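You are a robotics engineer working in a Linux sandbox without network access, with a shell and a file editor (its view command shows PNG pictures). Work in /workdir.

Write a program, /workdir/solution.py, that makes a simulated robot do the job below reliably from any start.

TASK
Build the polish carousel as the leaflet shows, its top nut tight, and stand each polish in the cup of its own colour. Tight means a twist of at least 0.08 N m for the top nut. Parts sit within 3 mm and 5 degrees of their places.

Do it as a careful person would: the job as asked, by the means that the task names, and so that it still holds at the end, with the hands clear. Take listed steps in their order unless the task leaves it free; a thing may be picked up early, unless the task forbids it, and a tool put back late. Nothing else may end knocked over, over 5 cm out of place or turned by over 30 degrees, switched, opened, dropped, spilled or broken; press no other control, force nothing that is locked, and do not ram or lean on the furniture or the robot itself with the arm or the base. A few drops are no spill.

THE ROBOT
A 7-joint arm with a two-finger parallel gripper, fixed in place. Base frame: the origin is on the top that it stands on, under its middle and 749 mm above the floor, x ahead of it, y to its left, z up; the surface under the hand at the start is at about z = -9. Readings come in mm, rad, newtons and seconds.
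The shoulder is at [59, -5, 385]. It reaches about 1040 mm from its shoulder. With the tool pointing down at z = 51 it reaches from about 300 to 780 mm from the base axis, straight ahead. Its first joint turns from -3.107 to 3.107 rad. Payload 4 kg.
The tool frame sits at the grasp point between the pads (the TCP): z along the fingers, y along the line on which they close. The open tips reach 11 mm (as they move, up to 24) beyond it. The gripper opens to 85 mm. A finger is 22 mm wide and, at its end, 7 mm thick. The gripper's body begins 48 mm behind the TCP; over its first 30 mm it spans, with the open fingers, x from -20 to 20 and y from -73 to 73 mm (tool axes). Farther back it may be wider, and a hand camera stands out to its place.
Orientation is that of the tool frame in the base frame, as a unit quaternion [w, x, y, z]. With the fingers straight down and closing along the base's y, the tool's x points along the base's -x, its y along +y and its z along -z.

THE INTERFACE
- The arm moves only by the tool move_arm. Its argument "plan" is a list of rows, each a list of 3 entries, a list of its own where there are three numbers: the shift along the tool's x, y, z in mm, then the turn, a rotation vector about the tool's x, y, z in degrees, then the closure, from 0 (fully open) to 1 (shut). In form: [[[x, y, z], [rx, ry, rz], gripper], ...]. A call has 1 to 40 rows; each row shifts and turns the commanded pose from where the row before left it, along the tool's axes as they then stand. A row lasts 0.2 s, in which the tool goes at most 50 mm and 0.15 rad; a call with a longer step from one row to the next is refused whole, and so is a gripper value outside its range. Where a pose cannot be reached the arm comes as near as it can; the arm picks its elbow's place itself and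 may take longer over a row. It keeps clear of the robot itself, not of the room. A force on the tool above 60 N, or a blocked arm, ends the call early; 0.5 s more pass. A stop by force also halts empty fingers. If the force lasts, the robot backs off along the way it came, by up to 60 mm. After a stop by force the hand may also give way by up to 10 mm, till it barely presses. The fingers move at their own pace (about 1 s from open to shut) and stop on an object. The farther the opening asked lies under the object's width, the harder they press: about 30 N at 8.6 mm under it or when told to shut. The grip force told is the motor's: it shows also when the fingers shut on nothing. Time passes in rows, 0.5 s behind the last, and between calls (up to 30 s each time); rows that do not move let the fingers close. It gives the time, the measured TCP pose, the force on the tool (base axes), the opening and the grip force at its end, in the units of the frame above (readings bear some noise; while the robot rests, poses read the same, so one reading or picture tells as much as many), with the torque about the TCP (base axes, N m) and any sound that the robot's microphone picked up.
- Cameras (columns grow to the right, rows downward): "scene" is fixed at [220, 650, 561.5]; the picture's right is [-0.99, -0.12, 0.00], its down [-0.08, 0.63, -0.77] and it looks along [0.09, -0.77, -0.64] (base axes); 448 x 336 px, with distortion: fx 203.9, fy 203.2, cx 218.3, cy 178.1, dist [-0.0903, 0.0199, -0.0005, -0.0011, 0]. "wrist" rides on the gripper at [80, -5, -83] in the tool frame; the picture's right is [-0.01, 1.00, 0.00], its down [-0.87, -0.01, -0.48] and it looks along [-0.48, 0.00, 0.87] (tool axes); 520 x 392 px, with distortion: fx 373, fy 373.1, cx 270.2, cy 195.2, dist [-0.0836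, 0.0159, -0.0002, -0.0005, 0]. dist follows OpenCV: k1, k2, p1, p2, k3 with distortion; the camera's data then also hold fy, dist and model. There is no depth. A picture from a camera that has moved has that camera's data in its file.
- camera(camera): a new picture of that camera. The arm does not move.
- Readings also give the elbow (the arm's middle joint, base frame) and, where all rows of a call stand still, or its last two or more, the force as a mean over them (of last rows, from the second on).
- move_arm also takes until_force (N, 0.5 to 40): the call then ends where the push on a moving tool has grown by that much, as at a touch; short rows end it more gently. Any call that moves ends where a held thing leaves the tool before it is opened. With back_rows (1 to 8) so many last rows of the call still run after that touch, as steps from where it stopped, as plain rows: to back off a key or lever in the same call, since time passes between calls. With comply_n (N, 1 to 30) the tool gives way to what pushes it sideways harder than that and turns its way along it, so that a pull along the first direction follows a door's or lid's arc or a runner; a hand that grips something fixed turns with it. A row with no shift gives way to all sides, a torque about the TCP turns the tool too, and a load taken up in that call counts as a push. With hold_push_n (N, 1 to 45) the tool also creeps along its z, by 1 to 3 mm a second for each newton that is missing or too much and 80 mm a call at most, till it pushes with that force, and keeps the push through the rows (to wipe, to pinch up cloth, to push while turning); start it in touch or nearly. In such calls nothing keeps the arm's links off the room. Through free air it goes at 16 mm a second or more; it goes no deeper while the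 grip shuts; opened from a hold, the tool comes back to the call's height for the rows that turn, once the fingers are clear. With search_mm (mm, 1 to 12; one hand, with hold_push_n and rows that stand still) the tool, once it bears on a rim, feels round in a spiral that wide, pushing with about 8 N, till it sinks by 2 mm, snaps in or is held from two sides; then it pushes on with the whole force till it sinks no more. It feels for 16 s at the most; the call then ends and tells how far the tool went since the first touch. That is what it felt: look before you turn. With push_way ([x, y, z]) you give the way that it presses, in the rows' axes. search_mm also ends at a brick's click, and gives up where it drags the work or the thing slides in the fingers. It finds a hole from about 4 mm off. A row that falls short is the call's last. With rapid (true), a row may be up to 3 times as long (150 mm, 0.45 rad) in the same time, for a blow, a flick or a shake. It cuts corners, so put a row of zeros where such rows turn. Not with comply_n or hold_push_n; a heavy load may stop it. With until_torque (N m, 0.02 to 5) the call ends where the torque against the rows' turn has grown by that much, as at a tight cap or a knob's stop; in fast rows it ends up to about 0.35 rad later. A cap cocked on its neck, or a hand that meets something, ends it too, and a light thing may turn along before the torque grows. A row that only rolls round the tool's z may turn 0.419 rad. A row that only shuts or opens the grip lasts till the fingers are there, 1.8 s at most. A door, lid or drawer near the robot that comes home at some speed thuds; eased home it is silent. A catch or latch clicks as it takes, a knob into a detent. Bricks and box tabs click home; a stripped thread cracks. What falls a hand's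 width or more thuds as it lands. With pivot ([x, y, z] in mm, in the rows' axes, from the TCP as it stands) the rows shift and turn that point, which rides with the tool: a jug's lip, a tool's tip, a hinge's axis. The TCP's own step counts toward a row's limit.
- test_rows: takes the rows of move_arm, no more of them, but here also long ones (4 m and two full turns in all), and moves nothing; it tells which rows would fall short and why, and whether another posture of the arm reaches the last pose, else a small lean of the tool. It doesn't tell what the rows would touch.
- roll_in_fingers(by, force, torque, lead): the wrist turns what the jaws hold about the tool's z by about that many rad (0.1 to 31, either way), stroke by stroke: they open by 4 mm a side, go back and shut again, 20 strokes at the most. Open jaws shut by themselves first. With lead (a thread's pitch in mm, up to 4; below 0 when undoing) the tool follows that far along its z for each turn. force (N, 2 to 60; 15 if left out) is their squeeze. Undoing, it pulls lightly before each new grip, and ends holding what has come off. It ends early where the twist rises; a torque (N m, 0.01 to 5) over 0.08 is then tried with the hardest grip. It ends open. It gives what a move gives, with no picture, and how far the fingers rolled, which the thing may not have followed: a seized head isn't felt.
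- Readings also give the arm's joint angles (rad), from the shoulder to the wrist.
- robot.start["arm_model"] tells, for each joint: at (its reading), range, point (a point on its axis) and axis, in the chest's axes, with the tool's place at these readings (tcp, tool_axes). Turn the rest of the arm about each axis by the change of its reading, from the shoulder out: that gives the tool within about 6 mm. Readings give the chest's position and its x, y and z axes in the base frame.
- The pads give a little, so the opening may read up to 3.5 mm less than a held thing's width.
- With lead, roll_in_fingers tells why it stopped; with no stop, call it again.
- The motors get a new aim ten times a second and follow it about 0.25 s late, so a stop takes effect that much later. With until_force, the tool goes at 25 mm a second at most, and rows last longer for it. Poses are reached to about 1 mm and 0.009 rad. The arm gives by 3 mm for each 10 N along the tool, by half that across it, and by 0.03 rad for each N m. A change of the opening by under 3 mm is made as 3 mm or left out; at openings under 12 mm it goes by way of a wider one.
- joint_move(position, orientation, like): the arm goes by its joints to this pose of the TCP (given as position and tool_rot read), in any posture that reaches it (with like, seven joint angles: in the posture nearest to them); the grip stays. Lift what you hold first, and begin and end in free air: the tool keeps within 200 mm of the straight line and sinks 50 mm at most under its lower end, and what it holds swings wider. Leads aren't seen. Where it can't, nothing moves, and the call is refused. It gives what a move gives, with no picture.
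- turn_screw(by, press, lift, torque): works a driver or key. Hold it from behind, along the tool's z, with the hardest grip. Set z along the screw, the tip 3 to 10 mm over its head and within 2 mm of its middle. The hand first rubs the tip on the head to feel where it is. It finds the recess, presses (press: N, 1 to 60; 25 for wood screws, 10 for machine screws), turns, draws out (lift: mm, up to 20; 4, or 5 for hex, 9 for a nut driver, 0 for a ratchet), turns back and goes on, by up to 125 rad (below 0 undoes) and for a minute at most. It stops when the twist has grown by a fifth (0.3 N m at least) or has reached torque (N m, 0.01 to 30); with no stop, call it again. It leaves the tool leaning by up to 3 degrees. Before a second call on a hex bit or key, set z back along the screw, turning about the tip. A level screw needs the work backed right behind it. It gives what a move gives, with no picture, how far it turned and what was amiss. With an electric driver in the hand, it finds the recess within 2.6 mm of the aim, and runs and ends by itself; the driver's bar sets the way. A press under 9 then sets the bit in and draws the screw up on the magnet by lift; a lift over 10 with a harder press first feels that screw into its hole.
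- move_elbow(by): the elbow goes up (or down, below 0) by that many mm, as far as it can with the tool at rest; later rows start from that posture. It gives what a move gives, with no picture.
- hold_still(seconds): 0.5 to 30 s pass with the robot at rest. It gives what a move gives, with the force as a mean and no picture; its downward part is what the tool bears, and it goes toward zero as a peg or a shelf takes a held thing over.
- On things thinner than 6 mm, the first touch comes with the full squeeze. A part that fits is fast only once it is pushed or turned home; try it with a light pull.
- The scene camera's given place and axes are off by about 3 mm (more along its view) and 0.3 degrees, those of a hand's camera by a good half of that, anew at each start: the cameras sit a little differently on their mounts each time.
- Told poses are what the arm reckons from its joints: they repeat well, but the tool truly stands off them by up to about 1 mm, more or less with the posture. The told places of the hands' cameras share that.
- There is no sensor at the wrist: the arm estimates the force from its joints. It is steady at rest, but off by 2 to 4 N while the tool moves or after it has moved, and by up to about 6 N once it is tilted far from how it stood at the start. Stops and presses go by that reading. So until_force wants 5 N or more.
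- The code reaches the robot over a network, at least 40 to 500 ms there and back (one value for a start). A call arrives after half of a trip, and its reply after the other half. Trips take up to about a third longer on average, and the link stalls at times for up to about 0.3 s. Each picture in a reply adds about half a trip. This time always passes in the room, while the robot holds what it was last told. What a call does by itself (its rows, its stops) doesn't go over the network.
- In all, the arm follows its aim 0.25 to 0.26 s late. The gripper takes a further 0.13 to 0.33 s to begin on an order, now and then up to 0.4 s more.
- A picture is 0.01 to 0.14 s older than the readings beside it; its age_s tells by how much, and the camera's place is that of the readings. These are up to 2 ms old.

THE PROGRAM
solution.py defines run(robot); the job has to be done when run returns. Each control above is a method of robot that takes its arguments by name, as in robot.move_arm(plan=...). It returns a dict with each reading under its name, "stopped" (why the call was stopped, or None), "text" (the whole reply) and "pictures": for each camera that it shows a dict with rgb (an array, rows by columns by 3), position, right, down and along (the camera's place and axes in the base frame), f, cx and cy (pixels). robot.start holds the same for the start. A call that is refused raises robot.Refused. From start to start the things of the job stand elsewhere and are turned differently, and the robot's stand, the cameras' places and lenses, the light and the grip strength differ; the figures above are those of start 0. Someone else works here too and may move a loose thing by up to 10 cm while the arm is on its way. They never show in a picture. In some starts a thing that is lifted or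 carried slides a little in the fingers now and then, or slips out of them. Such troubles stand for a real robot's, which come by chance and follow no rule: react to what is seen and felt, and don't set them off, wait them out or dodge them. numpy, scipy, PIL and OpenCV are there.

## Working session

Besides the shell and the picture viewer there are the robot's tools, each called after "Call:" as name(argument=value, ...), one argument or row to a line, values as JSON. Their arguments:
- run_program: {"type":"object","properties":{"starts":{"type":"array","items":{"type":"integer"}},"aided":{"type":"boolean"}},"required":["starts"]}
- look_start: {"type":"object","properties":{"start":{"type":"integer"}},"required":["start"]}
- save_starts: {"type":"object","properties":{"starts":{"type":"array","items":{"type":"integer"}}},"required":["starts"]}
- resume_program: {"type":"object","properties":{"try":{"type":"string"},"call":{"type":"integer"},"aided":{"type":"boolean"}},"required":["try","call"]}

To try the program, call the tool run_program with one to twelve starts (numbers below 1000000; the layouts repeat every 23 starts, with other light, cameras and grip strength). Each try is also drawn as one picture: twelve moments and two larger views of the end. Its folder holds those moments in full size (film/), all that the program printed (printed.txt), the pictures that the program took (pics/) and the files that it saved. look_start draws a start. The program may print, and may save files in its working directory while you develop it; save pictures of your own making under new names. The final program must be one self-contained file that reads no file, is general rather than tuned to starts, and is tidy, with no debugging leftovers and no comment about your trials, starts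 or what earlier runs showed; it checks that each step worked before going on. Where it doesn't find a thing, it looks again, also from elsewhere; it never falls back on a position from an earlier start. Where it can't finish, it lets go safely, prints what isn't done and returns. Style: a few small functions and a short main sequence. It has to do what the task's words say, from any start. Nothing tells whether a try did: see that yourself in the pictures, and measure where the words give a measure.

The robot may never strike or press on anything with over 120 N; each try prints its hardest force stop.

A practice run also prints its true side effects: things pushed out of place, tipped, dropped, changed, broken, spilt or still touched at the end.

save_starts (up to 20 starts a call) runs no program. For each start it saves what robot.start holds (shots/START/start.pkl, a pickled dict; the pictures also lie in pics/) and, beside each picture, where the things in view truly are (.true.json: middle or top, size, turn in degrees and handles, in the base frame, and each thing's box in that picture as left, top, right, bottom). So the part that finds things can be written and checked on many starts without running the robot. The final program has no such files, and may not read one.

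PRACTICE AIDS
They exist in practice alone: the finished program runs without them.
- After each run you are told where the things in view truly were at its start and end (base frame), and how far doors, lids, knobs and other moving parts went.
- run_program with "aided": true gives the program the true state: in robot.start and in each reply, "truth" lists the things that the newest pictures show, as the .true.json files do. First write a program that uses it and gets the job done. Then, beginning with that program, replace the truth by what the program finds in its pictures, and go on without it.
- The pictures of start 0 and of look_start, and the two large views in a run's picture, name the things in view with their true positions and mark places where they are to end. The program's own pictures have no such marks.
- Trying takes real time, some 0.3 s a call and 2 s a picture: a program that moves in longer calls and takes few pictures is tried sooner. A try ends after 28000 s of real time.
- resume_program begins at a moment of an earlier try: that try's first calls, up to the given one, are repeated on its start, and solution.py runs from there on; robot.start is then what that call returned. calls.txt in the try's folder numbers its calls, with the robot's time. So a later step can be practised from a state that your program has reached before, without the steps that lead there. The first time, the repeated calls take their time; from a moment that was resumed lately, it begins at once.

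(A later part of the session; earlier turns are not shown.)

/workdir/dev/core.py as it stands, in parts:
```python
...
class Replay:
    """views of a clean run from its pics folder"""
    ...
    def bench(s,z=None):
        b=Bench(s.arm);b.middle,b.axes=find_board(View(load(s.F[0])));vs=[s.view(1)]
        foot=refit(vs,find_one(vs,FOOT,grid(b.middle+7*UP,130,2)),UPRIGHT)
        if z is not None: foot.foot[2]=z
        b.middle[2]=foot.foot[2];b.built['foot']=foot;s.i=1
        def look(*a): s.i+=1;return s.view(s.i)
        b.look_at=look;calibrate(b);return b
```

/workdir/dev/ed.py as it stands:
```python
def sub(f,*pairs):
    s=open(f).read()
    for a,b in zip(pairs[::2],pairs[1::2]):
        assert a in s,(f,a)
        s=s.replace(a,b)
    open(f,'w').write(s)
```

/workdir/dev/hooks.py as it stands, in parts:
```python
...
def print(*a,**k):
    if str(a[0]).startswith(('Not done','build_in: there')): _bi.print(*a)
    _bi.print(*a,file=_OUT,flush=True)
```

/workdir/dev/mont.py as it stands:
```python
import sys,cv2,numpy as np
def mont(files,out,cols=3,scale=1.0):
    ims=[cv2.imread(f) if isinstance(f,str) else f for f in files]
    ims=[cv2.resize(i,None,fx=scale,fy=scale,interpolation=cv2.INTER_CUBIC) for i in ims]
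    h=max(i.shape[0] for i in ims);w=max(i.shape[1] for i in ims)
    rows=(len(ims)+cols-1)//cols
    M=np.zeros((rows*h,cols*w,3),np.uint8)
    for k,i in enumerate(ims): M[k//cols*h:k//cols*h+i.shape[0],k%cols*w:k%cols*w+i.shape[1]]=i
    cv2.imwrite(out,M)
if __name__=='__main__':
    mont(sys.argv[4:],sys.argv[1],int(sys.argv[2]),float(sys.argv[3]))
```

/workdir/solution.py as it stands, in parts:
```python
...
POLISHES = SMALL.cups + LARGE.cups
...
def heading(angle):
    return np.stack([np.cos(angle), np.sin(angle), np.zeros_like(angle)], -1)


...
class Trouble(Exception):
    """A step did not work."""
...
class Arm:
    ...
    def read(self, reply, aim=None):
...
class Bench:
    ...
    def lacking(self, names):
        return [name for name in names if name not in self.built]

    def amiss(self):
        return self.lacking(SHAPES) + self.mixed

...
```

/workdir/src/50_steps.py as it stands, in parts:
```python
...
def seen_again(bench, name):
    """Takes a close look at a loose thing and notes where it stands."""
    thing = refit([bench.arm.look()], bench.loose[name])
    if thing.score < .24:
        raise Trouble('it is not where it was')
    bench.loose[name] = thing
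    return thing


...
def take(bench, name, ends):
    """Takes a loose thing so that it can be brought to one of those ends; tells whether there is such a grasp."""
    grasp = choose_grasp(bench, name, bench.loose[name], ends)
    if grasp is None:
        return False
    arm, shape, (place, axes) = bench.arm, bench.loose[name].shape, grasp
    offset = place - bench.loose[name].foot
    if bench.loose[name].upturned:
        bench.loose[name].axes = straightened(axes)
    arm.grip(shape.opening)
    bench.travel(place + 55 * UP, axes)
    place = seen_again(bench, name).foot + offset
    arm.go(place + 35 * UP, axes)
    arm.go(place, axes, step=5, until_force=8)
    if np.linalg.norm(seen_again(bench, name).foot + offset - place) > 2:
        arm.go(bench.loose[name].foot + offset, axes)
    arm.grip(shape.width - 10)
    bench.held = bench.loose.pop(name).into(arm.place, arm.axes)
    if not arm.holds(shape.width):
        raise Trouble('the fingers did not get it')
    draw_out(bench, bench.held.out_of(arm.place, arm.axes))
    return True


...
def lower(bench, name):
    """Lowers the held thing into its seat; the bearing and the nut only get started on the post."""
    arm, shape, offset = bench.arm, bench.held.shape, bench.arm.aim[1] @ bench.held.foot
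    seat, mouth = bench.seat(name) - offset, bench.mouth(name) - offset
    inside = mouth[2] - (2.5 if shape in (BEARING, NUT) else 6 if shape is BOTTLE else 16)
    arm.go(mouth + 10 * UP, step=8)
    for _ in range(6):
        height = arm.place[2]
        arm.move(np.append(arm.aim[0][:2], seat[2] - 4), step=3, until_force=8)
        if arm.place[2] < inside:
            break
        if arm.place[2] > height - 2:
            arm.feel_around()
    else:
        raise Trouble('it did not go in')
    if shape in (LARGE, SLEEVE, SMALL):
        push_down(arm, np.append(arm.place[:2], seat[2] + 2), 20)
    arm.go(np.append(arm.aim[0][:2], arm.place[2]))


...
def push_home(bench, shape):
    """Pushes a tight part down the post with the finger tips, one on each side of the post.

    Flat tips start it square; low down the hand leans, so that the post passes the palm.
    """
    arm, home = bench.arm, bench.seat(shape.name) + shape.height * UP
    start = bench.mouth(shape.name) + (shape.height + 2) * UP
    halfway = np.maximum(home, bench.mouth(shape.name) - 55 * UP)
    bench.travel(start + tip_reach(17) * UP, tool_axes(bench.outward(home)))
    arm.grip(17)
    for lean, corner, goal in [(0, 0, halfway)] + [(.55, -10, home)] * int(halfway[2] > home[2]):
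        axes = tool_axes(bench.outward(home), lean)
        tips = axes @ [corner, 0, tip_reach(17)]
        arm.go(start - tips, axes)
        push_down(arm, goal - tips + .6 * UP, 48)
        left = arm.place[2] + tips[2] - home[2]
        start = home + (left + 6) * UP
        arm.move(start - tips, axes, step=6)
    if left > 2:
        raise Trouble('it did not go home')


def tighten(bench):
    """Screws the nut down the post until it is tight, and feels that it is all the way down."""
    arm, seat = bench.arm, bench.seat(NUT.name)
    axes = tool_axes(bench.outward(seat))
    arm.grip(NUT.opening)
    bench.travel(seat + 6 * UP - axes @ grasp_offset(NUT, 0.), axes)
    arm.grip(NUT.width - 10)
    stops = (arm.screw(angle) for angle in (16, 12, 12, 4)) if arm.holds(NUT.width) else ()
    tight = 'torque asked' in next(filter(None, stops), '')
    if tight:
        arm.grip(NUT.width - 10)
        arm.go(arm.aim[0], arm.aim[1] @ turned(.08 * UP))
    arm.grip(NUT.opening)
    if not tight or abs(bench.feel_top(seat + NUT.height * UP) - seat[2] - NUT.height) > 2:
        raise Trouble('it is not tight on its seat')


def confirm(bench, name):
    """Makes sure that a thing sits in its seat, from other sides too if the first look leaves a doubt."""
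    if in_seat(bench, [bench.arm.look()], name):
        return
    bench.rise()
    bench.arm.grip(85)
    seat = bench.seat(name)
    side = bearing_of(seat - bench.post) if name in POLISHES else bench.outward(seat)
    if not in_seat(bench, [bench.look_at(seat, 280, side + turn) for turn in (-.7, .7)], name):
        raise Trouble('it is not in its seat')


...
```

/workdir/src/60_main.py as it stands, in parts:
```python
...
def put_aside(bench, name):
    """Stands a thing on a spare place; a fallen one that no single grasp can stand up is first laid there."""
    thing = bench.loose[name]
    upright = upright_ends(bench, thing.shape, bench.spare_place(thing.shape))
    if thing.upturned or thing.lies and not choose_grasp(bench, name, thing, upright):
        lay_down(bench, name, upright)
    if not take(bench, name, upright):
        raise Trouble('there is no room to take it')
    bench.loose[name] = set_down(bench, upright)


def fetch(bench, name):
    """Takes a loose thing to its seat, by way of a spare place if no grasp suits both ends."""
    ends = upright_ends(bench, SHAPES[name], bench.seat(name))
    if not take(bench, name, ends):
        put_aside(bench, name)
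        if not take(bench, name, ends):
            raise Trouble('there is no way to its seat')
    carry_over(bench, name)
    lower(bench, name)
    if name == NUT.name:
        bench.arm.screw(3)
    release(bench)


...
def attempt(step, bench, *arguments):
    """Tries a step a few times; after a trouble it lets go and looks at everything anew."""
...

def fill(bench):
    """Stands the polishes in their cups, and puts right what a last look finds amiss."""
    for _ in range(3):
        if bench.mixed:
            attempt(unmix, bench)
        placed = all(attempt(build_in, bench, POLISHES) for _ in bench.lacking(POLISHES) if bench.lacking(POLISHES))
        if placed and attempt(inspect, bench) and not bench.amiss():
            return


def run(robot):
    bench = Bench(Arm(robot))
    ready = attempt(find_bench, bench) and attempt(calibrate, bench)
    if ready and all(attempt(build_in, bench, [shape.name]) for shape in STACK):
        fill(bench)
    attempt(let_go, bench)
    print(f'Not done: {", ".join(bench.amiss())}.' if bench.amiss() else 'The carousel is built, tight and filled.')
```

View /workdir/tmp/a.png

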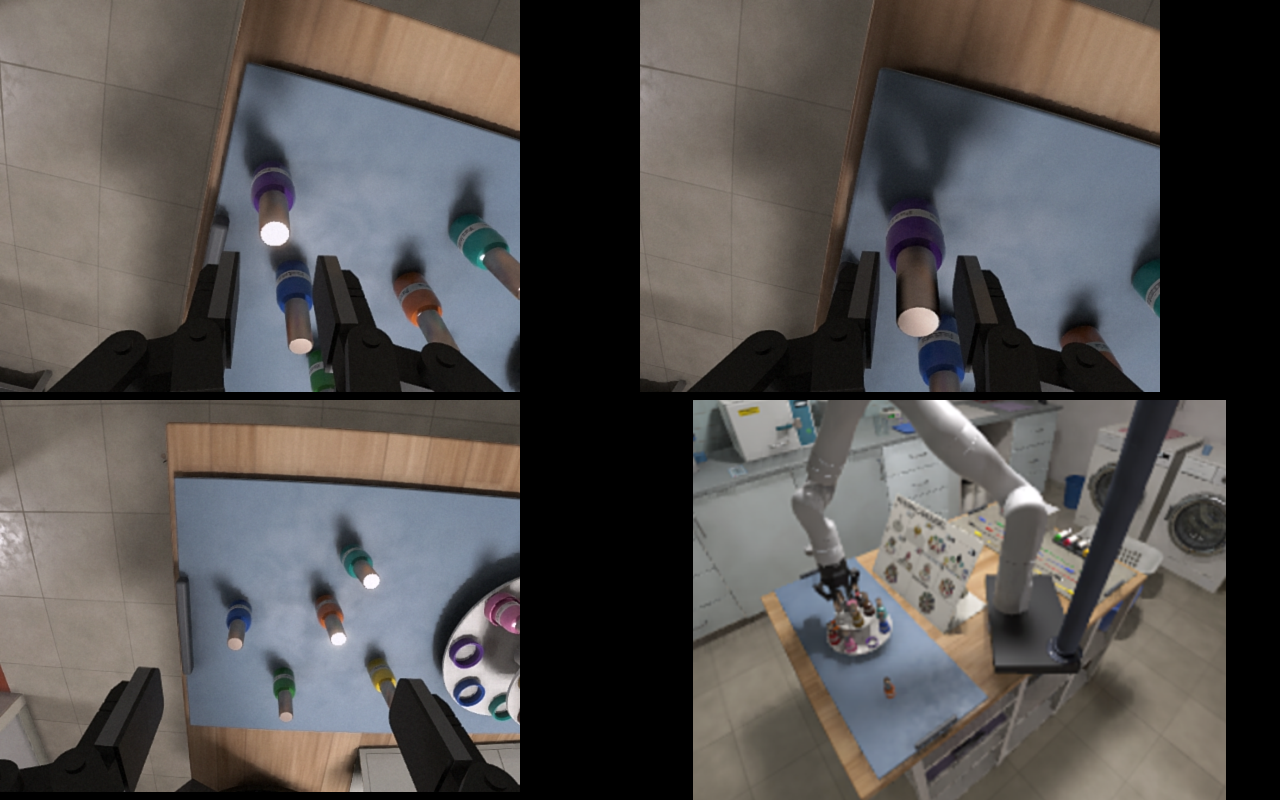

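```bash
cd /workdir && cat > tmp/e.py <<'E'
import sys,re;sys.path.insert(0,'dev')
from ed import sub
s=open('src/60_main.py').read();old=s[s.index('def fill('):s.index('def run(')]
sub('src/60_main.py',old,'''def fill(bench):
    """Stands the polishes in their cups; puts right what a last look finds amiss, as long as that helps."""
    for _ in range(3):
        before = bench.amiss()
        if bench.mixed:
            attempt(unmix, bench)
        for _ in before:
            if not bench.lacking(POLISHES) or not attempt(build_in, bench, POLISHES):
                break
        attempt(inspect, bench)
        if bench.amiss() in ([], before):
            return


''')
sub('src/50_steps.py',"raise Trouble('it is not in its seat')","raise Trouble(f'{name} is not in its seat')",
"raise Trouble('it is not where it was')","raise Trouble(f'{name} is not where it was')",
"raise Trouble('the fingers did not get it')","raise Trouble(f'the fingers did not get {name}')",
"raise Trouble('it did not go in')","raise Trouble(f'{name} did not go in')",
"raise Trouble('it did not go home')","raise Trouble(f'the {shape.name} did not go home')",
"raise Trouble('it is not tight on its seat')","raise Trouble('the nut is not tight on its seat')")
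sub('src/60_main.py',"Trouble('there is no room to take it')","Trouble(f'there is no room to take {name}')","Trouble('there is no way to its seat')","Trouble(f'there is no way to bring {name} to its seat')")
E
python tmp/e.py && grep -n roll_in runs/034_start128/calls.txt; grep camera runs/034_start128/calls.txt | awk '$1>190&&$1<260{printf "%s ",$1}'; printf 'def run(robot):\n    robot.camera(camera="wrist")\n' > solution.py
```

```text
203:203 336.5 s roll_in_fingers
210:210 415.5 s roll_in_fingers
211:211 476.2 s roll_in_fingers
212:212 518.3 s roll_in_fingers
191 194 199 226 229 232 233 237 240 245 251 256 259 
```

Call:
resume_program(
  try="034_start128",
  call=233,
)

```text
start 128: the program ran to its end; ended at 567 s after 1 calls; force stops 0; side effects: none; picture: runs/035_start128/film.png
truly, at the start (base frame, mm): bronze bearing middle [599.0, 10.0, 8.0], turned 137.0 degrees; spacer sleeve middle [598.0, 85.0, 20.0], turned 118.0 degrees; red display polish middle [588.0, 541.0, 39.0], turned -137.0 degrees; orange display polish middle [506.0, 556.0, 39.0], turned 104.0 degrees; yellow display polish middle [554.0, 488.0, 39.0], turned -114.0 degrees; green display polish middle [335.0, 573.0, 39.0], turned 121.0 degrees; teal display polish middle [562.0, 589.0, 39.0], turned 109.0 degrees; blue display polish middle [355.0, 481.0, 39.0], turned 139.0 degrees; purple display polish middle [413.0, 523.0, 39.0], turned 80.0 degrees; pink display polish middle [476.0, 647.0, 39.0], turned -137.0 degrees; large tier middle [441.0, 60.0, 16.0], turned 118.0 degrees; white display polish middle [411.0, 675.0, 39.0], turned -28.0 degrees; grey display polish middle [441.0, 477.0, 39.0], turned 114.0 degrees; black display polish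 middle [439.0, 590.0, 39.0], turned -78.0 degrees; brown display polish middle [574.0, 662.0, 39.0], turned 164.0 degrees; gold display polish middle [513.0, 512.0, 39.0], turned 100.0 degrees
truly, at the end (base frame, mm): red display polish middle [588.0, 541.0, 39.0], turned -137.0 degrees; orange display polish middle [506.0, 556.0, 39.0], turned 104.0 degrees; yellow display polish middle [554.0, 488.0, 39.0], turned -114.0 degrees; green display polish middle [335.0, 573.0, 39.0], turned 121.0 degrees; teal display polish middle [562.0, 589.0, 39.0], turned 109.0 degrees; blue display polish middle [355.0, 481.0, 39.0], turned 139.0 degrees; purple display polish middle [413.0, 523.0, 39.0], turned 80.0 degrees; pink display polish middle [476.0, 647.0, 39.0], turned -137.0 degrees; large tier middle [473.0, 328.0, 41.0], turned 93.0 degrees; white display polish middle [411.0, 675.0, 39.0], turned -28.0 degrees; grey display polish middle [441.0, 477.0, 39.0], turned 114.0 degrees; black display polish middle [439.0, 590.0, 39.0], turned -78.0 degrees; brown display polish middle [574.0, 662.0, 39.0], turned 164.0 degrees; gold display polish middle [513.0, 512.0, 39.0], turned 100.0 degrees; small tier middle [474.0, 327.0, 101.0], turned 95.0 degrees; top nut middle [473.0, 328.0, 127.0], turned 126.0 degrees
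```

```bash
cd /workdir && cat src/*.py > solution.py && python -c "import solution" && awk 'length>120{print FNR": "length}' solution.py; md5sum solution.py; cp solution.py final_candidate.py; tail -42 solution.py
```

```text
abec3bd6d65cee22dbed993312b4fcff  solution.py
    while bench.mixed:
        name = bench.mixed.pop()
        bench.loose[name], bench.paint = bench.built.pop(name), PAINT
        put_aside(bench, name)
    bench.loose.clear()


def attempt(step, bench, *arguments):
    """Tries a step a few times; after a trouble it lets go and looks at everything anew."""
    for bench.troubles in range(len(SIDES)):
        try:
            step(bench, *arguments)
            return True
        except Trouble as trouble:
            print(f'{step.__name__}: {trouble}')
            bench.views = []
            with suppress(Trouble):
                let_go(bench)
    return False


def fill(bench):
    """Stands the polishes in their cups; puts right what a last look finds amiss, as long as that helps."""
    for _ in range(3):
        before = bench.amiss()
        if bench.mixed:
            attempt(unmix, bench)
        for _ in before:
            if not bench.lacking(POLISHES) or not attempt(build_in, bench, POLISHES):
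                break
        attempt(inspect, bench)
        if bench.amiss() in ([], before):
            return


def run(robot):
    bench = Bench(Arm(robot))
    ready = attempt(find_bench, bench) and attempt(calibrate, bench)
    if ready and all(attempt(build_in, bench, [shape.name]) for shape in STACK):
        fill(bench)
    attempt(let_go, bench)
    print(f'Not done: {", ".join(bench.amiss())}.' if bench.amiss() else 'The carousel is built, tight and filled.')
```

Call:
run_program(
  starts=[133,134,135,136,137,138,139,140,141,142],
)

```text
start 133: the program ran to its end; ended at 972 s after 489 calls; force stops 0; side effects: none; picture: runs/036_start133/film.png
truly, at the start (base frame, mm): bronze bearing middle [795.0, 26.0, 8.0], turned -51.0 degrees; spacer sleeve middle [749.0, 58.0, 20.0], turned 8.0 degrees; red display polish middle [282.0, 167.0, 39.0], turned 29.0 degrees; orange display polish middle [378.0, 385.0, 39.0], turned -177.0 degrees; yellow display polish middle [248.0, 279.0, 39.0], turned 81.0 degrees; green display polish middle [289.0, 433.0, 39.0], turned 122.0 degrees; teal display polish middle [336.0, 348.0, 39.0], turned -54.0 degrees; blue display polish middle [267.0, 352.0, 39.0], turned 98.0 degrees; purple display polish middle [423.0, 347.0, 39.0], turned -37.0 degrees; pink display polish middle [258.0, 234.0, 39.0], turned -58.0 degrees; large tier middle [661.0, -43.0, 16.0], turned 166.0 degrees; white display polish middle [325.0, 409.0, 39.0], turned 53.0 degrees; grey display polish middle [224.0, 362.0, 39.0], turned 36.0 degrees; black display polish middle [312.0, 252.0, 39.0], turned -78.0 degrees; brown display polish middle [346.0, 309.0, 39.0], turned 2.0 degrees; gold display polish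 middle [333.0, 217.0, 39.0], turned 138.0 degrees
truly, at the end (base frame, mm): red display polish middle [535.0, 222.0, 69.0], turned 40.0 degrees; orange display polish middle [563.0, 168.0, 69.0], turned 140.0 degrees; yellow display polish middle [547.0, 113.0, 69.0], turned -20.0 degrees; green display polish middle [494.0, 85.0, 69.0], turned -21.0 degrees; teal display polish middle [437.0, 101.0, 69.0], turned 128.0 degrees; blue display polish middle [409.0, 153.0, 69.0], turned 46.0 degrees; purple display polish middle [427.0, 209.0, 69.0], turned 63.0 degrees; pink display polish middle [478.0, 238.0, 69.0], turned -28.0 degrees; large tier middle [486.0, 161.0, 41.0], turned 141.0 degrees; white display polish middle [508.0, 194.0, 129.0], turned -30.0 degrees; grey display polish middle [524.0, 151.0, 129.0], turned -3.0 degrees; black display polish middle [487.0, 122.0, 129.0], turned 172.0 degrees; brown display polish middle [449.0, 147.0, 129.0], turned -49.0 degrees; gold display polish middle [461.0, 193.0, 129.0], turned 9.0 degrees; small tier middle [486.0, 161.0, 101.0], turned 146.0 degrees; top nut middle [486.0, 161.0, 127.0], turned 117.0 degrees
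The carousel is built, tight and filled.

start 134: the program ran to its end; ended at 982 s after 493 calls; force stops 0; side effects: none; picture: runs/036_start134/film.png
truly, at the start (base frame, mm): bronze bearing middle [16.0, -783.0, 8.0], turned -5.0 degrees; spacer sleeve middle [68.0, -747.0, 21.0], turned -150.0 degrees; red display polish middle [304.0, -377.0, 39.0], turned -69.0 degrees; orange display polish middle [382.0, -250.0, 39.0], turned -68.0 degrees; yellow display polish middle [208.0, -223.0, 39.0], turned -143.0 degrees; green display polish middle [417.0, -272.0, 39.0], turned 100.0 degrees; teal display polish middle [275.0, -238.0, 39.0], turned -157.0 degrees; blue display polish middle [238.0, -267.0, 39.0], turned 173.0 degrees; purple display polish middle [335.0, -416.0, 39.0], turned 54.0 degrees; pink display polish middle [343.0, -288.0, 39.0], turned -96.0 degrees; large tier middle [-51.0, -651.0, 17.0], turned 76.0 degrees; white display polish middle [232.0, -334.0, 39.0], turned 5.0 degrees; grey display polish middle [161.0, -253.0, 39.0], turned -47.0 degrees; black display polish middle [355.0, -353.0, 39.0], turned -166.0 degrees; brown display polish middle [333.0, -168.0, 39.0], turned 29.0 degrees; gold display polish middle [399.0, -334.0, 39.0], turned -156.0 degrees
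truly, at the end (base frame, mm): red display polish middle [212.0, -522.0, 69.0], turned -56.0 degrees; orange display polish middle [160.0, -552.0, 69.0], turned -112.0 degrees; yellow display polish middle [104.0, -534.0, 69.0], turned 143.0 degrees; green display polish middle [76.0, -483.0, 69.0], turned -38.0 degrees; teal display polish middle [93.0, -426.0, 69.0], turned 35.0 degrees; blue display polish middle [144.0, -398.0, 69.0], turned -99.0 degrees; purple display polish middle [201.0, -415.0, 69.0], turned 160.0 degrees; pink display polish middle [230.0, -467.0, 69.0], turned -40.0 degrees; large tier middle [152.0, -474.0, 42.0], turned 51.0 degrees; white display polish middle [186.0, -497.0, 129.0], turned 13.0 degrees; grey display polish middle [141.0, -511.0, 129.0], turned -87.0 degrees; black display polish middle [113.0, -475.0, 129.0], turned 98.0 degrees; brown display polish middle [139.0, -437.0, 129.0], turned -2.0 degrees; gold display polish middle [184.0, -450.0, 129.0], turned 101.0 degrees; small tier middle [153.0, -474.0, 102.0], turned 55.0 degrees; top nut middle [152.0, -474.0, 127.0], turned 108.0 degrees
The carousel is built, tight and filled.

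start 135: the program ran to its end; ended at 1047 s after 499 calls; force stops 0; side effects: none; picture: runs/036_start135/film.png
truly, at the start (base frame, mm): bronze bearing middle [828.0, -49.0, 11.0], turned 114.0 degrees; spacer sleeve middle [772.0, -14.0, 23.0], turned -145.0 degrees; red display polish middle [393.0, 187.0, 42.0], turned 7.0 degrees; orange display polish middle [413.0, 258.0, 42.0], turned 180.0 degrees; yellow display polish middle [301.0, 203.0, 42.0], turned -179.0 degrees; green display polish middle [317.0, 164.0, 42.0], turned -49.0 degrees; teal display polish middle [262.0, 322.0, 42.0], turned -67.0 degrees; blue display polish middle [340.0, 345.0, 42.0], turned 148.0 degrees; purple display polish middle [364.0, 236.0, 42.0], turned 116.0 degrees; pink display polish middle [356.0, 390.0, 42.0], turned -102.0 degrees; large tier middle [665.0, -135.0, 19.0], turned 158.0 degrees; white display polish middle [309.0, 258.0, 42.0], turned -21.0 degrees; grey display polish middle [501.0, 276.0, 42.0], turned 88.0 degrees; black display polish middle [444.0, 306.0, 42.0], turned 167.0 degrees; brown display polish middle [429.0, 350.0, 42.0], turned 10.0 degrees; gold display polish middle [356.0, 306.0, 42.0], turned 144.0 degrees
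truly, at the end (base frame, mm): red display polish middle [572.0, 146.0, 71.0], turned 24.0 degrees; orange display polish middle [595.0, 92.0, 71.0], turned 142.0 degrees; yellow display polish middle [573.0, 38.0, 72.0], turned 93.0 degrees; green display polish middle [519.0, 13.0, 72.0], turned 139.0 degrees; teal display polish middle [465.0, 36.0, 72.0], turned 97.0 degrees; blue display polish middle [442.0, 90.0, 72.0], turned 101.0 degrees; purple display polish middle [463.0, 144.0, 72.0], turned -143.0 degrees; pink display polish middle [517.0, 167.0, 72.0], turned -66.0 degrees; large tier middle [518.0, 91.0, 44.0], turned 136.0 degrees; white display polish middle [545.0, 121.0, 131.0], turned -45.0 degrees; grey display polish middle [554.0, 75.0, 132.0], turned 68.0 degrees; black display polish middle [513.0, 52.0, 132.0], turned 55.0 degrees; brown display polish middle [479.0, 84.0, 132.0], turned -34.0 degrees; gold display polish middle [499.0, 127.0, 132.0], turned 23.0 degrees; small tier middle [518.0, 91.0, 104.0], turned 137.0 degrees; top nut middle [518.0, 91.0, 129.0], turned -163.0 degrees
The carousel is built, tight and filled.

start 136: the program ran to its end; ended at 962 s after 493 calls; force stops 0; side effects: none; picture: runs/036_start136/film.png
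truly, at the start (base frame, mm): bronze bearing middle [577.0, -144.0, 12.0], turned 157.0 degrees; spacer sleeve middle [591.0, -69.0, 24.0], turned -149.0 degrees; red display polish middle [488.0, 557.0, 43.0], turned -59.0 degrees; orange display polish middle [607.0, 367.0, 43.0], turned 82.0 degrees; yellow display polish middle [470.0, 393.0, 43.0], turned -23.0 degrees; green display polish middle [634.0, 560.0, 43.0], turned -155.0 degrees; teal display polish middle [560.0, 370.0, 43.0], turned 33.0 degrees; blue display polish middle [658.0, 474.0, 43.0], turned 107.0 degrees; purple display polish middle [546.0, 508.0, 43.0], turned 114.0 degrees; pink display polish middle [617.0, 417.0, 43.0], turned 63.0 degrees; large tier middle [425.0, -37.0, 20.0], turned 109.0 degrees; white display polish middle [570.0, 432.0, 43.0], turned -56.0 degrees; grey display polish middle [426.0, 404.0, 43.0], turned -109.0 degrees; black display polish middle [469.0, 436.0, 43.0], turned -44.0 degrees; brown display polish middle [448.0, 467.0, 43.0], turned 82.0 degrees; gold display polish middle [490.0, 514.0, 43.0], turned -96.0 degrees
truly, at the end (base frame, mm): red display polish middle [577.0, 215.0, 73.0], turned 26.0 degrees; orange display polish middle [551.0, 162.0, 73.0], turned -4.0 degrees; yellow display polish middle [493.0, 144.0, 73.0], turned -170.0 degrees; green display polish middle [441.0, 173.0, 73.0], turned -160.0 degrees; teal display polish middle [424.0, 228.0, 73.0], turned 173.0 degrees; blue display polish middle [451.0, 281.0, 73.0], turned 18.0 degrees; purple display polish middle [507.0, 298.0, 73.0], turned -24.0 degrees; pink display polish middle [559.0, 271.0, 73.0], turned -155.0 degrees; large tier middle [500.0, 222.0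, 45.0], turned 85.0 degrees; white display polish middle [541.0, 220.0, 133.0], turned -66.0 degrees; grey display polish middle [510.0, 184.0, 133.0], turned -175.0 degrees; black display polish middle [468.0, 202.0, 133.0], turned -60.0 degrees; brown display polish middle [470.0, 248.0, 133.0], turned -39.0 degrees; gold display polish middle [516.0, 259.0, 133.0], turned -79.0 degrees; small tier middle [501.0, 223.0, 105.0], turned 86.0 degrees; top nut middle [500.0, 222.0, 130.0], turned 121.0 degrees
The carousel is built, tight and filled.

start 137: the program ran to its end; ended at 980 s after 490 calls; force stops 0; side effects: none; picture: runs/036_start137/film.png
truly, at the start (base frame, mm): bronze bearing middle [592.0, -113.0, 10.0], turned 32.0 degrees; spacer sleeve middle [594.0, -61.0, 22.0], turned -55.0 degrees; red display polish middle [460.0, 424.0, 41.0], turned 174.0 degrees; orange display polish middle [595.0, 489.0, 41.0], turned -153.0 degrees; yellow display polish middle [689.0, 563.0, 41.0], turned 128.0 degrees; green display polish middle [524.0, 392.0, 41.0], turned -4.0 degrees; teal display polish middle [597.0, 422.0, 41.0], turned 37.0 degrees; blue display polish middle [622.0, 384.0, 41.0], turned 30.0 degrees; purple display polish middle [530.0, 501.0, 41.0], turned 12.0 degrees; pink display polish middle [515.0, 561.0, 41.0], turned 69.0 degrees; large tier middle [446.0, -15.0, 18.0], turned 108.0 degrees; white display polish middle [450.0, 476.0, 41.0], turned 25.0 degrees; grey display polish middle [660.0, 424.0, 41.0], turned 88.0 degrees; black display polish middle [504.0, 450.0, 41.0], turned -140.0 degrees; brown display polish middle [652.0, 497.0, 41.0], turned -146.0 degrees; gold display polish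 middle [575.0, 553.0, 41.0], turned 145.0 degrees
truly, at the end (base frame, mm): red display polish middle [602.0, 233.0, 71.0], turned 125.0 degrees; orange display polish middle [574.0, 181.0, 71.0], turned -66.0 degrees; yellow display polish middle [517.0, 165.0, 71.0], turned 171.0 degrees; green display polish middle [466.0, 194.0, 71.0], turned -15.0 degrees; teal display polish middle [450.0, 250.0, 71.0], turned -9.0 degrees; blue display polish middle [478.0, 302.0, 71.0], turned -97.0 degrees; purple display polish middle [534.0, 318.0, 71.0], turned -130.0 degrees; pink display polish middle [586.0, 289.0, 71.0], turned -88.0 degrees; large tier middle [526.0, 242.0, 43.0], turned 84.0 degrees; white display polish middle [566.0, 238.0, 131.0], turned -5.0 degrees; grey display polish middle [535.0, 203.0, 131.0], turned 156.0 degrees; black display polish middle [492.0, 221.0, 131.0], turned -146.0 degrees; brown display polish middle [496.0, 268.0, 131.0], turned 144.0 degrees; gold display polish middle [542.0, 278.0, 131.0], turned -154.0 degrees; small tier middle [526.0, 242.0, 103.0], turned 85.0 degrees; top nut middle [526.0, 242.0, 129.0], turned 115.0 degrees
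The carousel is built, tight and filled.

start 138: the program ran to its end; ended at 1169 s after 493 calls; force stops 0; side effects: none; picture: runs/036_start138/film.png
truly, at the start (base frame, mm): bronze bearing middle [829.0, -35.0, 8.0], turned -33.0 degrees; spacer sleeve middle [775.0, 12.0, 20.0], turned 27.0 degrees; red display polish middle [420.0, 388.0, 39.0], turned -51.0 degrees; orange display polish middle [366.0, 323.0, 39.0], turned -100.0 degrees; yellow display polish middle [291.0, 290.0, 39.0], turned -49.0 degrees; green display polish middle [440.0, 313.0, 39.0], turned -172.0 degrees; teal display polish middle [494.0, 310.0, 39.0], turned 127.0 degrees; blue display polish middle [338.0, 237.0, 39.0], turned -91.0 degrees; purple display polish middle [265.0, 203.0, 39.0], turned 5.0 degrees; pink display polish middle [378.0, 192.0, 39.0], turned -154.0 degrees; large tier middle [684.0, -102.0, 16.0], turned 161.0 degrees; white display polish middle [341.0, 403.0, 39.0], turned -43.0 degrees; grey display polish middle [312.0, 357.0, 39.0], turned 7.0 degrees; black display polish middle [296.0, 174.0, 39.0], turned -80.0 degrees; brown display polish middle [397.0, 260.0, 39.0], turned -9.0 degrees; gold display polish middle [275.0, 325.0, 39.0], turned 4.0 degrees
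truly, at the end (base frame, mm): red display polish middle [579.0, 174.0, 69.0], turned -47.0 degrees; orange display polish middle [605.0, 121.0, 69.0], turned -144.0 degrees; yellow display polish middle [584.0, 66.0, 69.0], turned -147.0 degrees; green display polish middle [531.0, 39.0, 69.0], turned 61.0 degrees; teal display polish middle [476.0, 59.0, 69.0], turned -34.0 degrees; blue display polish middle [451.0, 113.0, 69.0], turned -127.0 degrees; purple display polish middle [470.0, 168.0, 69.0], turned 98.0 degrees; pink display polish middle [523.0, 193.0, 69.0], turned -90.0 degrees; large tier middle [527.0, 117.0, 41.0], turned 138.0 degrees; white display polish middle [554.0, 147.0, 129.0], turned -74.0 degrees; grey display polish middle [563.0, 101.0, 129.0], turned -39.0 degrees; black display polish middle [523.0, 78.0, 129.0], turned 22.0 degrees; brown display polish middle [488.0, 110.0, 129.0], turned -24.0 degrees; gold display polish middle [508.0, 152.0, 129.0], turned -128.0 degrees; small tier middle [527.0, 117.0, 101.0], turned 138.0 degrees; top nut middle [527.0, 117.0, 126.0], turned -162.0 degrees
The carousel is built, tight and filled.

start 139: the program ran to its end; ended at 1179 s after 541 calls; force stops 0; side effects: none; picture: runs/036_start139/film.png
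truly, at the start (base frame, mm): bronze bearing middle [834.0, 28.0, 15.0], turned 158.0 degrees; spacer sleeve middle [798.0, 87.0, 28.0], turned 101.0 degrees; red display polish middle [214.0, 329.0, 46.0], turned 47.0 degrees; orange display polish middle [341.0, 325.0, 46.0], turned -26.0 degrees; yellow display polish middle [245.0, 235.0, 46.0], turned 101.0 degrees; green display polish middle [441.0, 354.0, 46.0], turned 75.0 degrees; teal display polish middle [409.0, 394.0, 46.0], turned -154.0 degrees; blue display polish middle [392.0, 315.0, 46.0], turned 77.0 degrees; purple display polish middle [290.0, 370.0, 46.0], turned -169.0 degrees; pink display polish middle [351.0, 424.0, 46.0], turned -147.0 degrees; large tier middle [671.0, -34.0, 24.0], turned 167.0 degrees; white display polish middle [346.0, 223.0, 46.0], turned 130.0 degrees; grey display polish middle [266.0, 316.0, 46.0], turned -36.0 degrees; black display polish middle [262.0, 192.0, 46.0], turned 51.0 degrees; brown display polish middle [306.0, 251.0, 46.0], turned -59.0 degrees; gold display polish middle [309.0, 469.0, 46.0], turned 28.0 degrees
truly, at the end (base frame, mm): red display polish middle [537.0, 229.0, 76.0], turned 36.0 degrees; orange display polish middle [568.0, 180.0, 76.0], turned -68.0 degrees; yellow display polish middle [554.0, 123.0, 76.0], turned 8.0 degrees; green display polish middle [503.0, 91.0, 76.0], turned -52.0 degrees; teal display polish middle [447.0, 106.0, 76.0], turned 40.0 degrees; blue display polish middle [415.0, 155.0, 76.0], turned 54.0 degrees; purple display polish middle [430.0, 213.0, 76.0], turned -84.0 degrees; pink display polish middle [480.0, 244.0, 76.0], turned -98.0 degrees; large tier middle [492.0, 168.0, 49.0],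 turned 144.0 degrees; white display polish middle [516.0, 200.0, 136.0], turned 148.0 degrees; grey display polish middle [530.0, 154.0, 136.0], turned -93.0 degrees; black display polish middle [492.0, 128.0, 136.0], turned 79.0 degrees; brown display polish middle [455.0, 156.0, 136.0], turned -82.0 degrees; gold display polish middle [470.0, 200.0, 136.0], turned -69.0 degrees; small tier middle [492.0, 168.0, 109.0], turned 143.0 degrees; top nut middle [492.0, 167.0, 134.0], turned -150.0 degrees
build_in: stopped in row 4: the held thing left the tool; the commanded pose is now the measured one
The carousel is built, tight and filled.

start 140: the program ran to its end; ended at 1038 s after 490 calls; force stops 0; side effects: none; picture: runs/036_start140/film.png
truly, at the start (base frame, mm): bronze bearing middle [849.0, -55.0, 15.0], turned 167.0 degrees; spacer sleeve middle [777.0, -1.0, 28.0], turned 16.0 degrees; red display polish middle [398.0, 355.0, 46.0], turned -87.0 degrees; orange display polish middle [360.0, 421.0, 46.0], turned 152.0 degrees; yellow display polish middle [330.0, 320.0, 46.0], turned -2.0 degrees; green display polish middle [434.0, 330.0, 46.0], turned 116.0 degrees; teal display polish middle [284.0, 187.0, 46.0], turned -30.0 degrees; blue display polish middle [325.0, 140.0, 46.0], turned 16.0 degrees; purple display polish middle [481.0, 273.0, 46.0], turned -146.0 degrees; pink display polish middle [318.0, 267.0, 46.0], turned -114.0 degrees; large tier middle [681.0, -115.0, 24.0], turned 161.0 degrees; white display polish middle [444.0, 255.0, 46.0], turned 43.0 degrees; grey display polish middle [379.0, 188.0, 46.0], turned 55.0 degrees; black display polish middle [370.0, 274.0, 46.0], turned -164.0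 degrees; brown display polish middle [365.0, 230.0, 46.0], turned 114.0 degrees; gold display polish middle [233.0, 293.0, 46.0], turned -6.0 degrees
truly, at the end (base frame, mm): red display polish middle [576.0, 160.0, 76.0], turned -39.0 degrees; orange display polish middle [600.0, 108.0, 76.0], turned 99.0 degrees; yellow display polish middle [580.0, 51.0, 76.0], turned -100.0 degrees; green display polish middle [527.0, 27.0, 76.0], turned -12.0 degrees; teal display polish middle [472.0, 47.0, 76.0], turned 156.0 degrees; blue display polish middle [447.0, 100.0, 76.0], turned -131.0 degrees; purple display polish middle [466.0, 155.0, 76.0], turned -43.0 degrees; pink display polish middle [519.0, 180.0, 76.0], turned -67.0 degrees; large tier middle [523.0, 103.0, 49.0], turned 138.0 degrees; white display polish middle [549.0, 134.0, 136.0], turned 34.0 degrees; grey display polish middle [560.0, 88.0, 136.0], turned -28.0 degrees; black display polish middle [518.0, 64.0, 136.0], turned 85.0 degrees; brown display polish middle [483.0, 96.0, 136.0], turned 62.0 degrees; gold display polish middle [504.0, 139.0, 136.0], turned -110.0 degrees; small tier middle [523.0, 104.0, 109.0], turned 138.0 degrees; top nut middle [523.0, 103.0, 134.0], turned -167.0 degrees
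The carousel is built, tight and filled.

start 141: the program ran to its end; ended at 1108 s after 534 calls; force stops 0; side effects: none; picture: runs/036_start141/film.png
truly, at the start (base frame, mm): bronze bearing middle [796.0, -204.0, 16.0], turned -29.0 degrees; spacer sleeve middle [776.0, -124.0, 28.0], turned 97.0 degrees; red display polish middle [433.0, 296.0, 47.0], turned -83.0 degrees; orange display polish middle [293.0, 270.0, 47.0], turned 177.0 degrees; yellow display polish middle [507.0, 219.0, 47.0], turned -168.0 degrees; green display polish middle [408.0, 227.0, 47.0], turned 155.0 degrees; teal display polish middle [389.0, 102.0, 47.0], turned 177.0 degrees; blue display polish middle [385.0, 274.0, 47.0], turned 171.0 degrees; purple display polish middle [299.0, 170.0, 47.0], turned -54.0 degrees; pink display polish middle [421.0, 335.0, 47.0], turned 19.0 degrees; large tier middle [640.0, -225.0, 24.0], turned 150.0 degrees; white display polish middle [460.0, 190.0, 47.0], turned 56.0 degrees; grey display polish middle [377.0, 152.0, 47.0], turned 76.0 degrees; black display polish middle [360.0, 228.0, 47.0], turned 8.0 degrees; brown display polish middle [342.0, 91.0, 47.0], turned 178.0 degrees; gold display polish middle [510.0, 256.0, 47.0], turned 130.0 degrees
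truly, at the end (base frame, mm): red display polish middle [588.0, 65.0, 77.0], turned -128.0 degrees; orange display polish middle [603.0, 7.0, 77.0], turned 123.0 degrees; yellow display polish middle [573.0, -44.0, 77.0], turned 111.0 degrees; green display polish middle [515.0, -57.0, 77.0], turned 20.0 degrees; teal display polish middle [465.0, -27.0, 77.0], turned 18.0 degrees; blue display polish middle [450.0, 30.0, 77.0], turned 124.0 degrees; purple display polish middle [481.0, 80.0, 77.0], turned 44.0 degrees; pink display polish middle [537.0, 95.0, 77.0], turned 55.0 degrees; large tier middle [527.0, 19.0, 49.0], turned 126.0 degrees; white display polish middle [557.0, 44.0, 137.0], turned 52.0 degrees; grey display polish middle [560.0, -2.0, 137.0], turned -7.0 degrees; black display polish middle [516.0, -19.0, 137.0], turned -100.0 degrees; brown display polish middle [486.0, 17.0, 137.0], turned 168.0 degrees; gold display polish middle [512.0, 57.0, 137.0], turned 7.0 degrees; small tier middle [526.0, 19.0, 109.0], turned 129.0 degrees; top nut middle [526.0, 19.0, 134.0], turned -168.0 degrees
build_in: sleeve is not where it was
The carousel is built, tight and filled.

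start 142: the program ran to its end; ended at 954 s after 491 calls; force stops 0; side effects: none; picture: runs/036_start142/film.png
truly, at the start (base frame, mm): bronze bearing middle [826.0, 9.0, 16.0], turned -48.0 degrees; spacer sleeve middle [772.0, 69.0, 28.0], turned 107.0 degrees; red display polish middle [283.0, 228.0, 47.0], turned -74.0 degrees; orange display polish middle [460.0, 330.0, 47.0], turned 115.0 degrees; yellow display polish middle [427.0, 374.0, 47.0], turned 71.0 degrees; green display polish middle [274.0, 287.0, 47.0], turned -86.0 degrees; teal display polish middle [357.0, 407.0, 47.0], turned 57.0 degrees; blue display polish middle [359.0, 337.0, 47.0], turned -130.0 degrees; purple display polish middle [309.0, 383.0, 47.0], turned 75.0 degrees; pink display polish middle [382.0, 293.0, 47.0], turned -105.0 degrees; large tier middle [691.0, -55.0, 24.0], turned 166.0 degrees; white display polish middle [378.0, 229.0, 47.0], turned 152.0 degrees; grey display polish middle [241.0, 343.0, 47.0], turned -133.0 degrees; black display polish middle [313.0, 433.0, 47.0], turned -80.0 degrees; brown display polish middle [336.0, 266.0, 47.0], turned 34.0 degrees; gold display polish middle [326.0, 199.0, 47.0], turned 21.0 degrees
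truly, at the end (base frame, mm): red display polish middle [562.0, 213.0, 77.0], turned -66.0 degrees; orange display polish middle [594.0, 163.0, 77.0], turned 81.0 degrees; yellow display polish middle [579.0, 105.0, 77.0], turned -13.0 degrees; green display polish middle [529.0, 73.0, 77.0], turned 135.0 degrees; teal display polish middle [471.0, 87.0, 77.0], turned -126.0 degrees; blue display polish middle [440.0, 139.0, 77.0], turned -171.0 degrees; purple display polish middle [454.0, 196.0, 77.0], turned 167.0 degrees; pink display polish middle [505.0, 227.0, 77.0], turned -75.0 degrees; large tier middle [517.0, 150.0, 49.0], turned 144.0 degrees; white display polish middle [539.0, 184.0, 137.0], turned 142.0 degrees; grey display polish middle [554.0, 140.0, 137.0], turned -175.0 degrees; black display polish middle [518.0, 112.0, 137.0], turned 161.0 degrees; brown display polish middle [479.0, 138.0, 137.0], turned 18.0 degrees; gold display polish middle [493.0, 183.0, 137.0], turned -32.0 degrees; small tier middle [517.0, 151.0, 109.0], turned 146.0 degrees; top nut middle [517.0, 150.0, 135.0], turned -163.0 degrees
The carousel is built, tight and filled.
```

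```bash
cd /workdir && python - <<'E'
import sys;sys.path.insert(0,'/workdir/dev')
from core import *
# standing bottle z at start | red orange yellow green teal blue purple pink, z | large x y z yaw | white grey black brown gold, z | small x y z yaw | nut
D={133:"39|535 222 563 168 547 113 494 85 437 101 409 153 427 209 478 238 69|486 161 41 141|508 194 524 151 487 122 449 147 461 193 129|486 161 101 146|486 161 127",
134:"39|212 -522 160 -552 104 -534 76 -483 93 -426 144 -398 201 -415 230 -467 69|152 -474 42 51|186 -497 141 -511 113 -475 139 -437 184 -450 129|153 -474 102 55|152 -474 127",
135:"42|572 146 595 92 573 38 519 13 465 36 442 90 463 144 517 167 71|518 91 44 136|545 121 554 75 513 52 479 84 499 127 131|518 91 104 137|518 91 129",
136:"43|577 215 551 162 493 144 441 173 424 228 451 281 507 298 559 271 73|500 222 45 85|541 220 510 184 468 202 470 248 516 259 133|501 223 105 86|500 222 130",
137:"41|602 233 574 181 517 165 466 194 450 250 478 302 534 318 586 289 71|526 242 43 84|566 238 535 203 492 221 496 268 542 278 131|526 242 103 85|526 242 129",
138:"39|579 174 605 121 584 66 531 39 476 59 451 113 470 168 523 193 69|527 117 41 138|554 147 563 101 523 78 488 110 508 152 129|527 117 101 138|527 117 126",
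139:"46|537 229 568 180 554 123 503 91 447 106 415 155 430 213 480 244 76|492 168 49 144|516 200 530 154 492 128 455 156 470 200 136|492 168 109 143|492 167 134",
140:"46|576 160 600 108 580 51 527 27 472 47 447 100 466 155 519 180 76|523 103 49 138|549 134 560 88 518 64 483 96 504 139 136|523 104 109 138|523 103 134",
141:"47|588 65 603 7 573 -44 515 -57 465 -27 450 30 481 80 537 95 77|527 19 49 126|557 44 560 -2 516 -19 486 17 512 57 137|526 19 109 129|526 19 134",
142:"47|562 213 594 163 579 105 529 73 471 87 440 139 454 196 505 227 77|517 150 49 144|539 184 554 140 518 112 479 138 493 183 137|517 151 109 146|517 150 135"}
ims=[]
for k,s in D.items():
    z,lo,L,hi,S,N=[np.array(p.split(),float) for p in s.split('|')];e=[]
    for b,t,r in ((lo,L,77),(hi,S,40)):
        p=b[:-1].reshape(-1,2);a=np.radians(t[3]-90-np.arange(len(p))*360/len(p));e.append(np.linalg.norm(p-t[:2]-r*heading(a)[:,:2],axis=1))
    print(k,'worst off own cup: lower %.1f upper %.1f'%(e[0].max(),e[1].max()),'heights',np.array([L[2],S[2],N[2],lo[-1],hi[-1]])-z+35.5)
    ims.append(Replay(f'runs/036_start{k}').F[-2])
mont(ims,'tmp/a.png',5,.75)
E
cmp solution.py final_candidate.py && echo same
```

```text
133 worst off own cup: lower 1.3 upper 1.1 heights [ 37.5  97.5 123.5  65.5 125.5]
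134 worst off own cup: lower 1.8 upper 1.3 heights [ 38.5  98.5 123.5  65.5 125.5]
135 worst off own cup: lower 1.1 upper 1.1 heights [ 37.5  97.5 122.5  64.5 124.5]
136 worst off own cup: lower 1.8 upper 1.1 heights [ 37.5  97.5 122.5  65.5 125.5]
137 worst off own cup: lower 1.5 upper 0.9 heights [ 37.5  97.5 123.5  65.5 125.5]
138 worst off own cup: lower 1.1 upper 1.3 heights [ 37.5  97.5 122.5  65.5 125.5]
139 worst off own cup: lower 1.4 upper 1.3 heights [ 38.5  98.5 123.5  65.5 125.5]
140 worst off own cup: lower 1.5 upper 1.1 heights [ 38.5  98.5 123.5  65.5 125.5]
141 worst off own cup: lower 2.0 upper 0.9 heights [ 37.5  97.5 122.5  65.5 125.5]
142 worst off own cup: lower 1.4 upper 1.5 heights [ 37.5  97.5 123.5  65.5 125.5]
same
```

View /workdir/tmp/a.png

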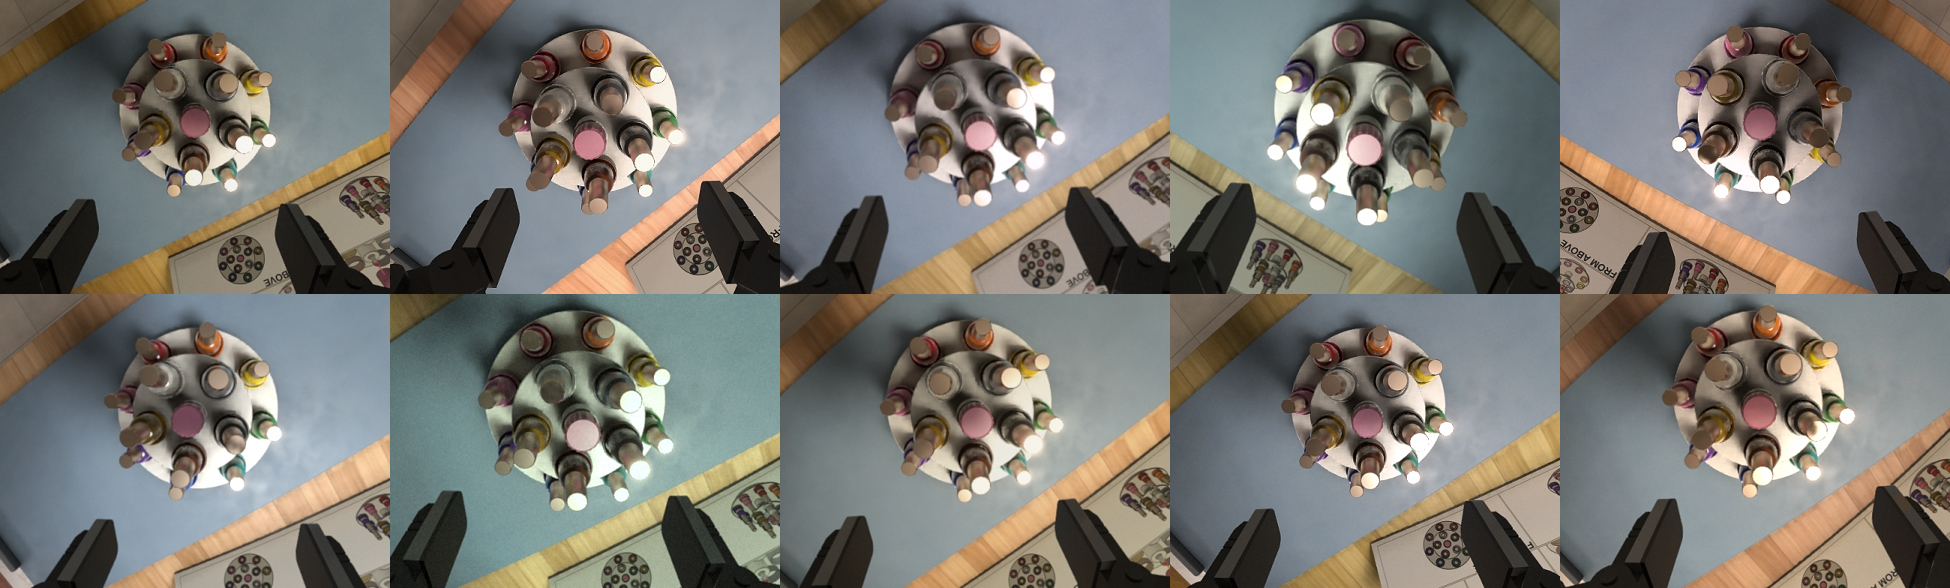

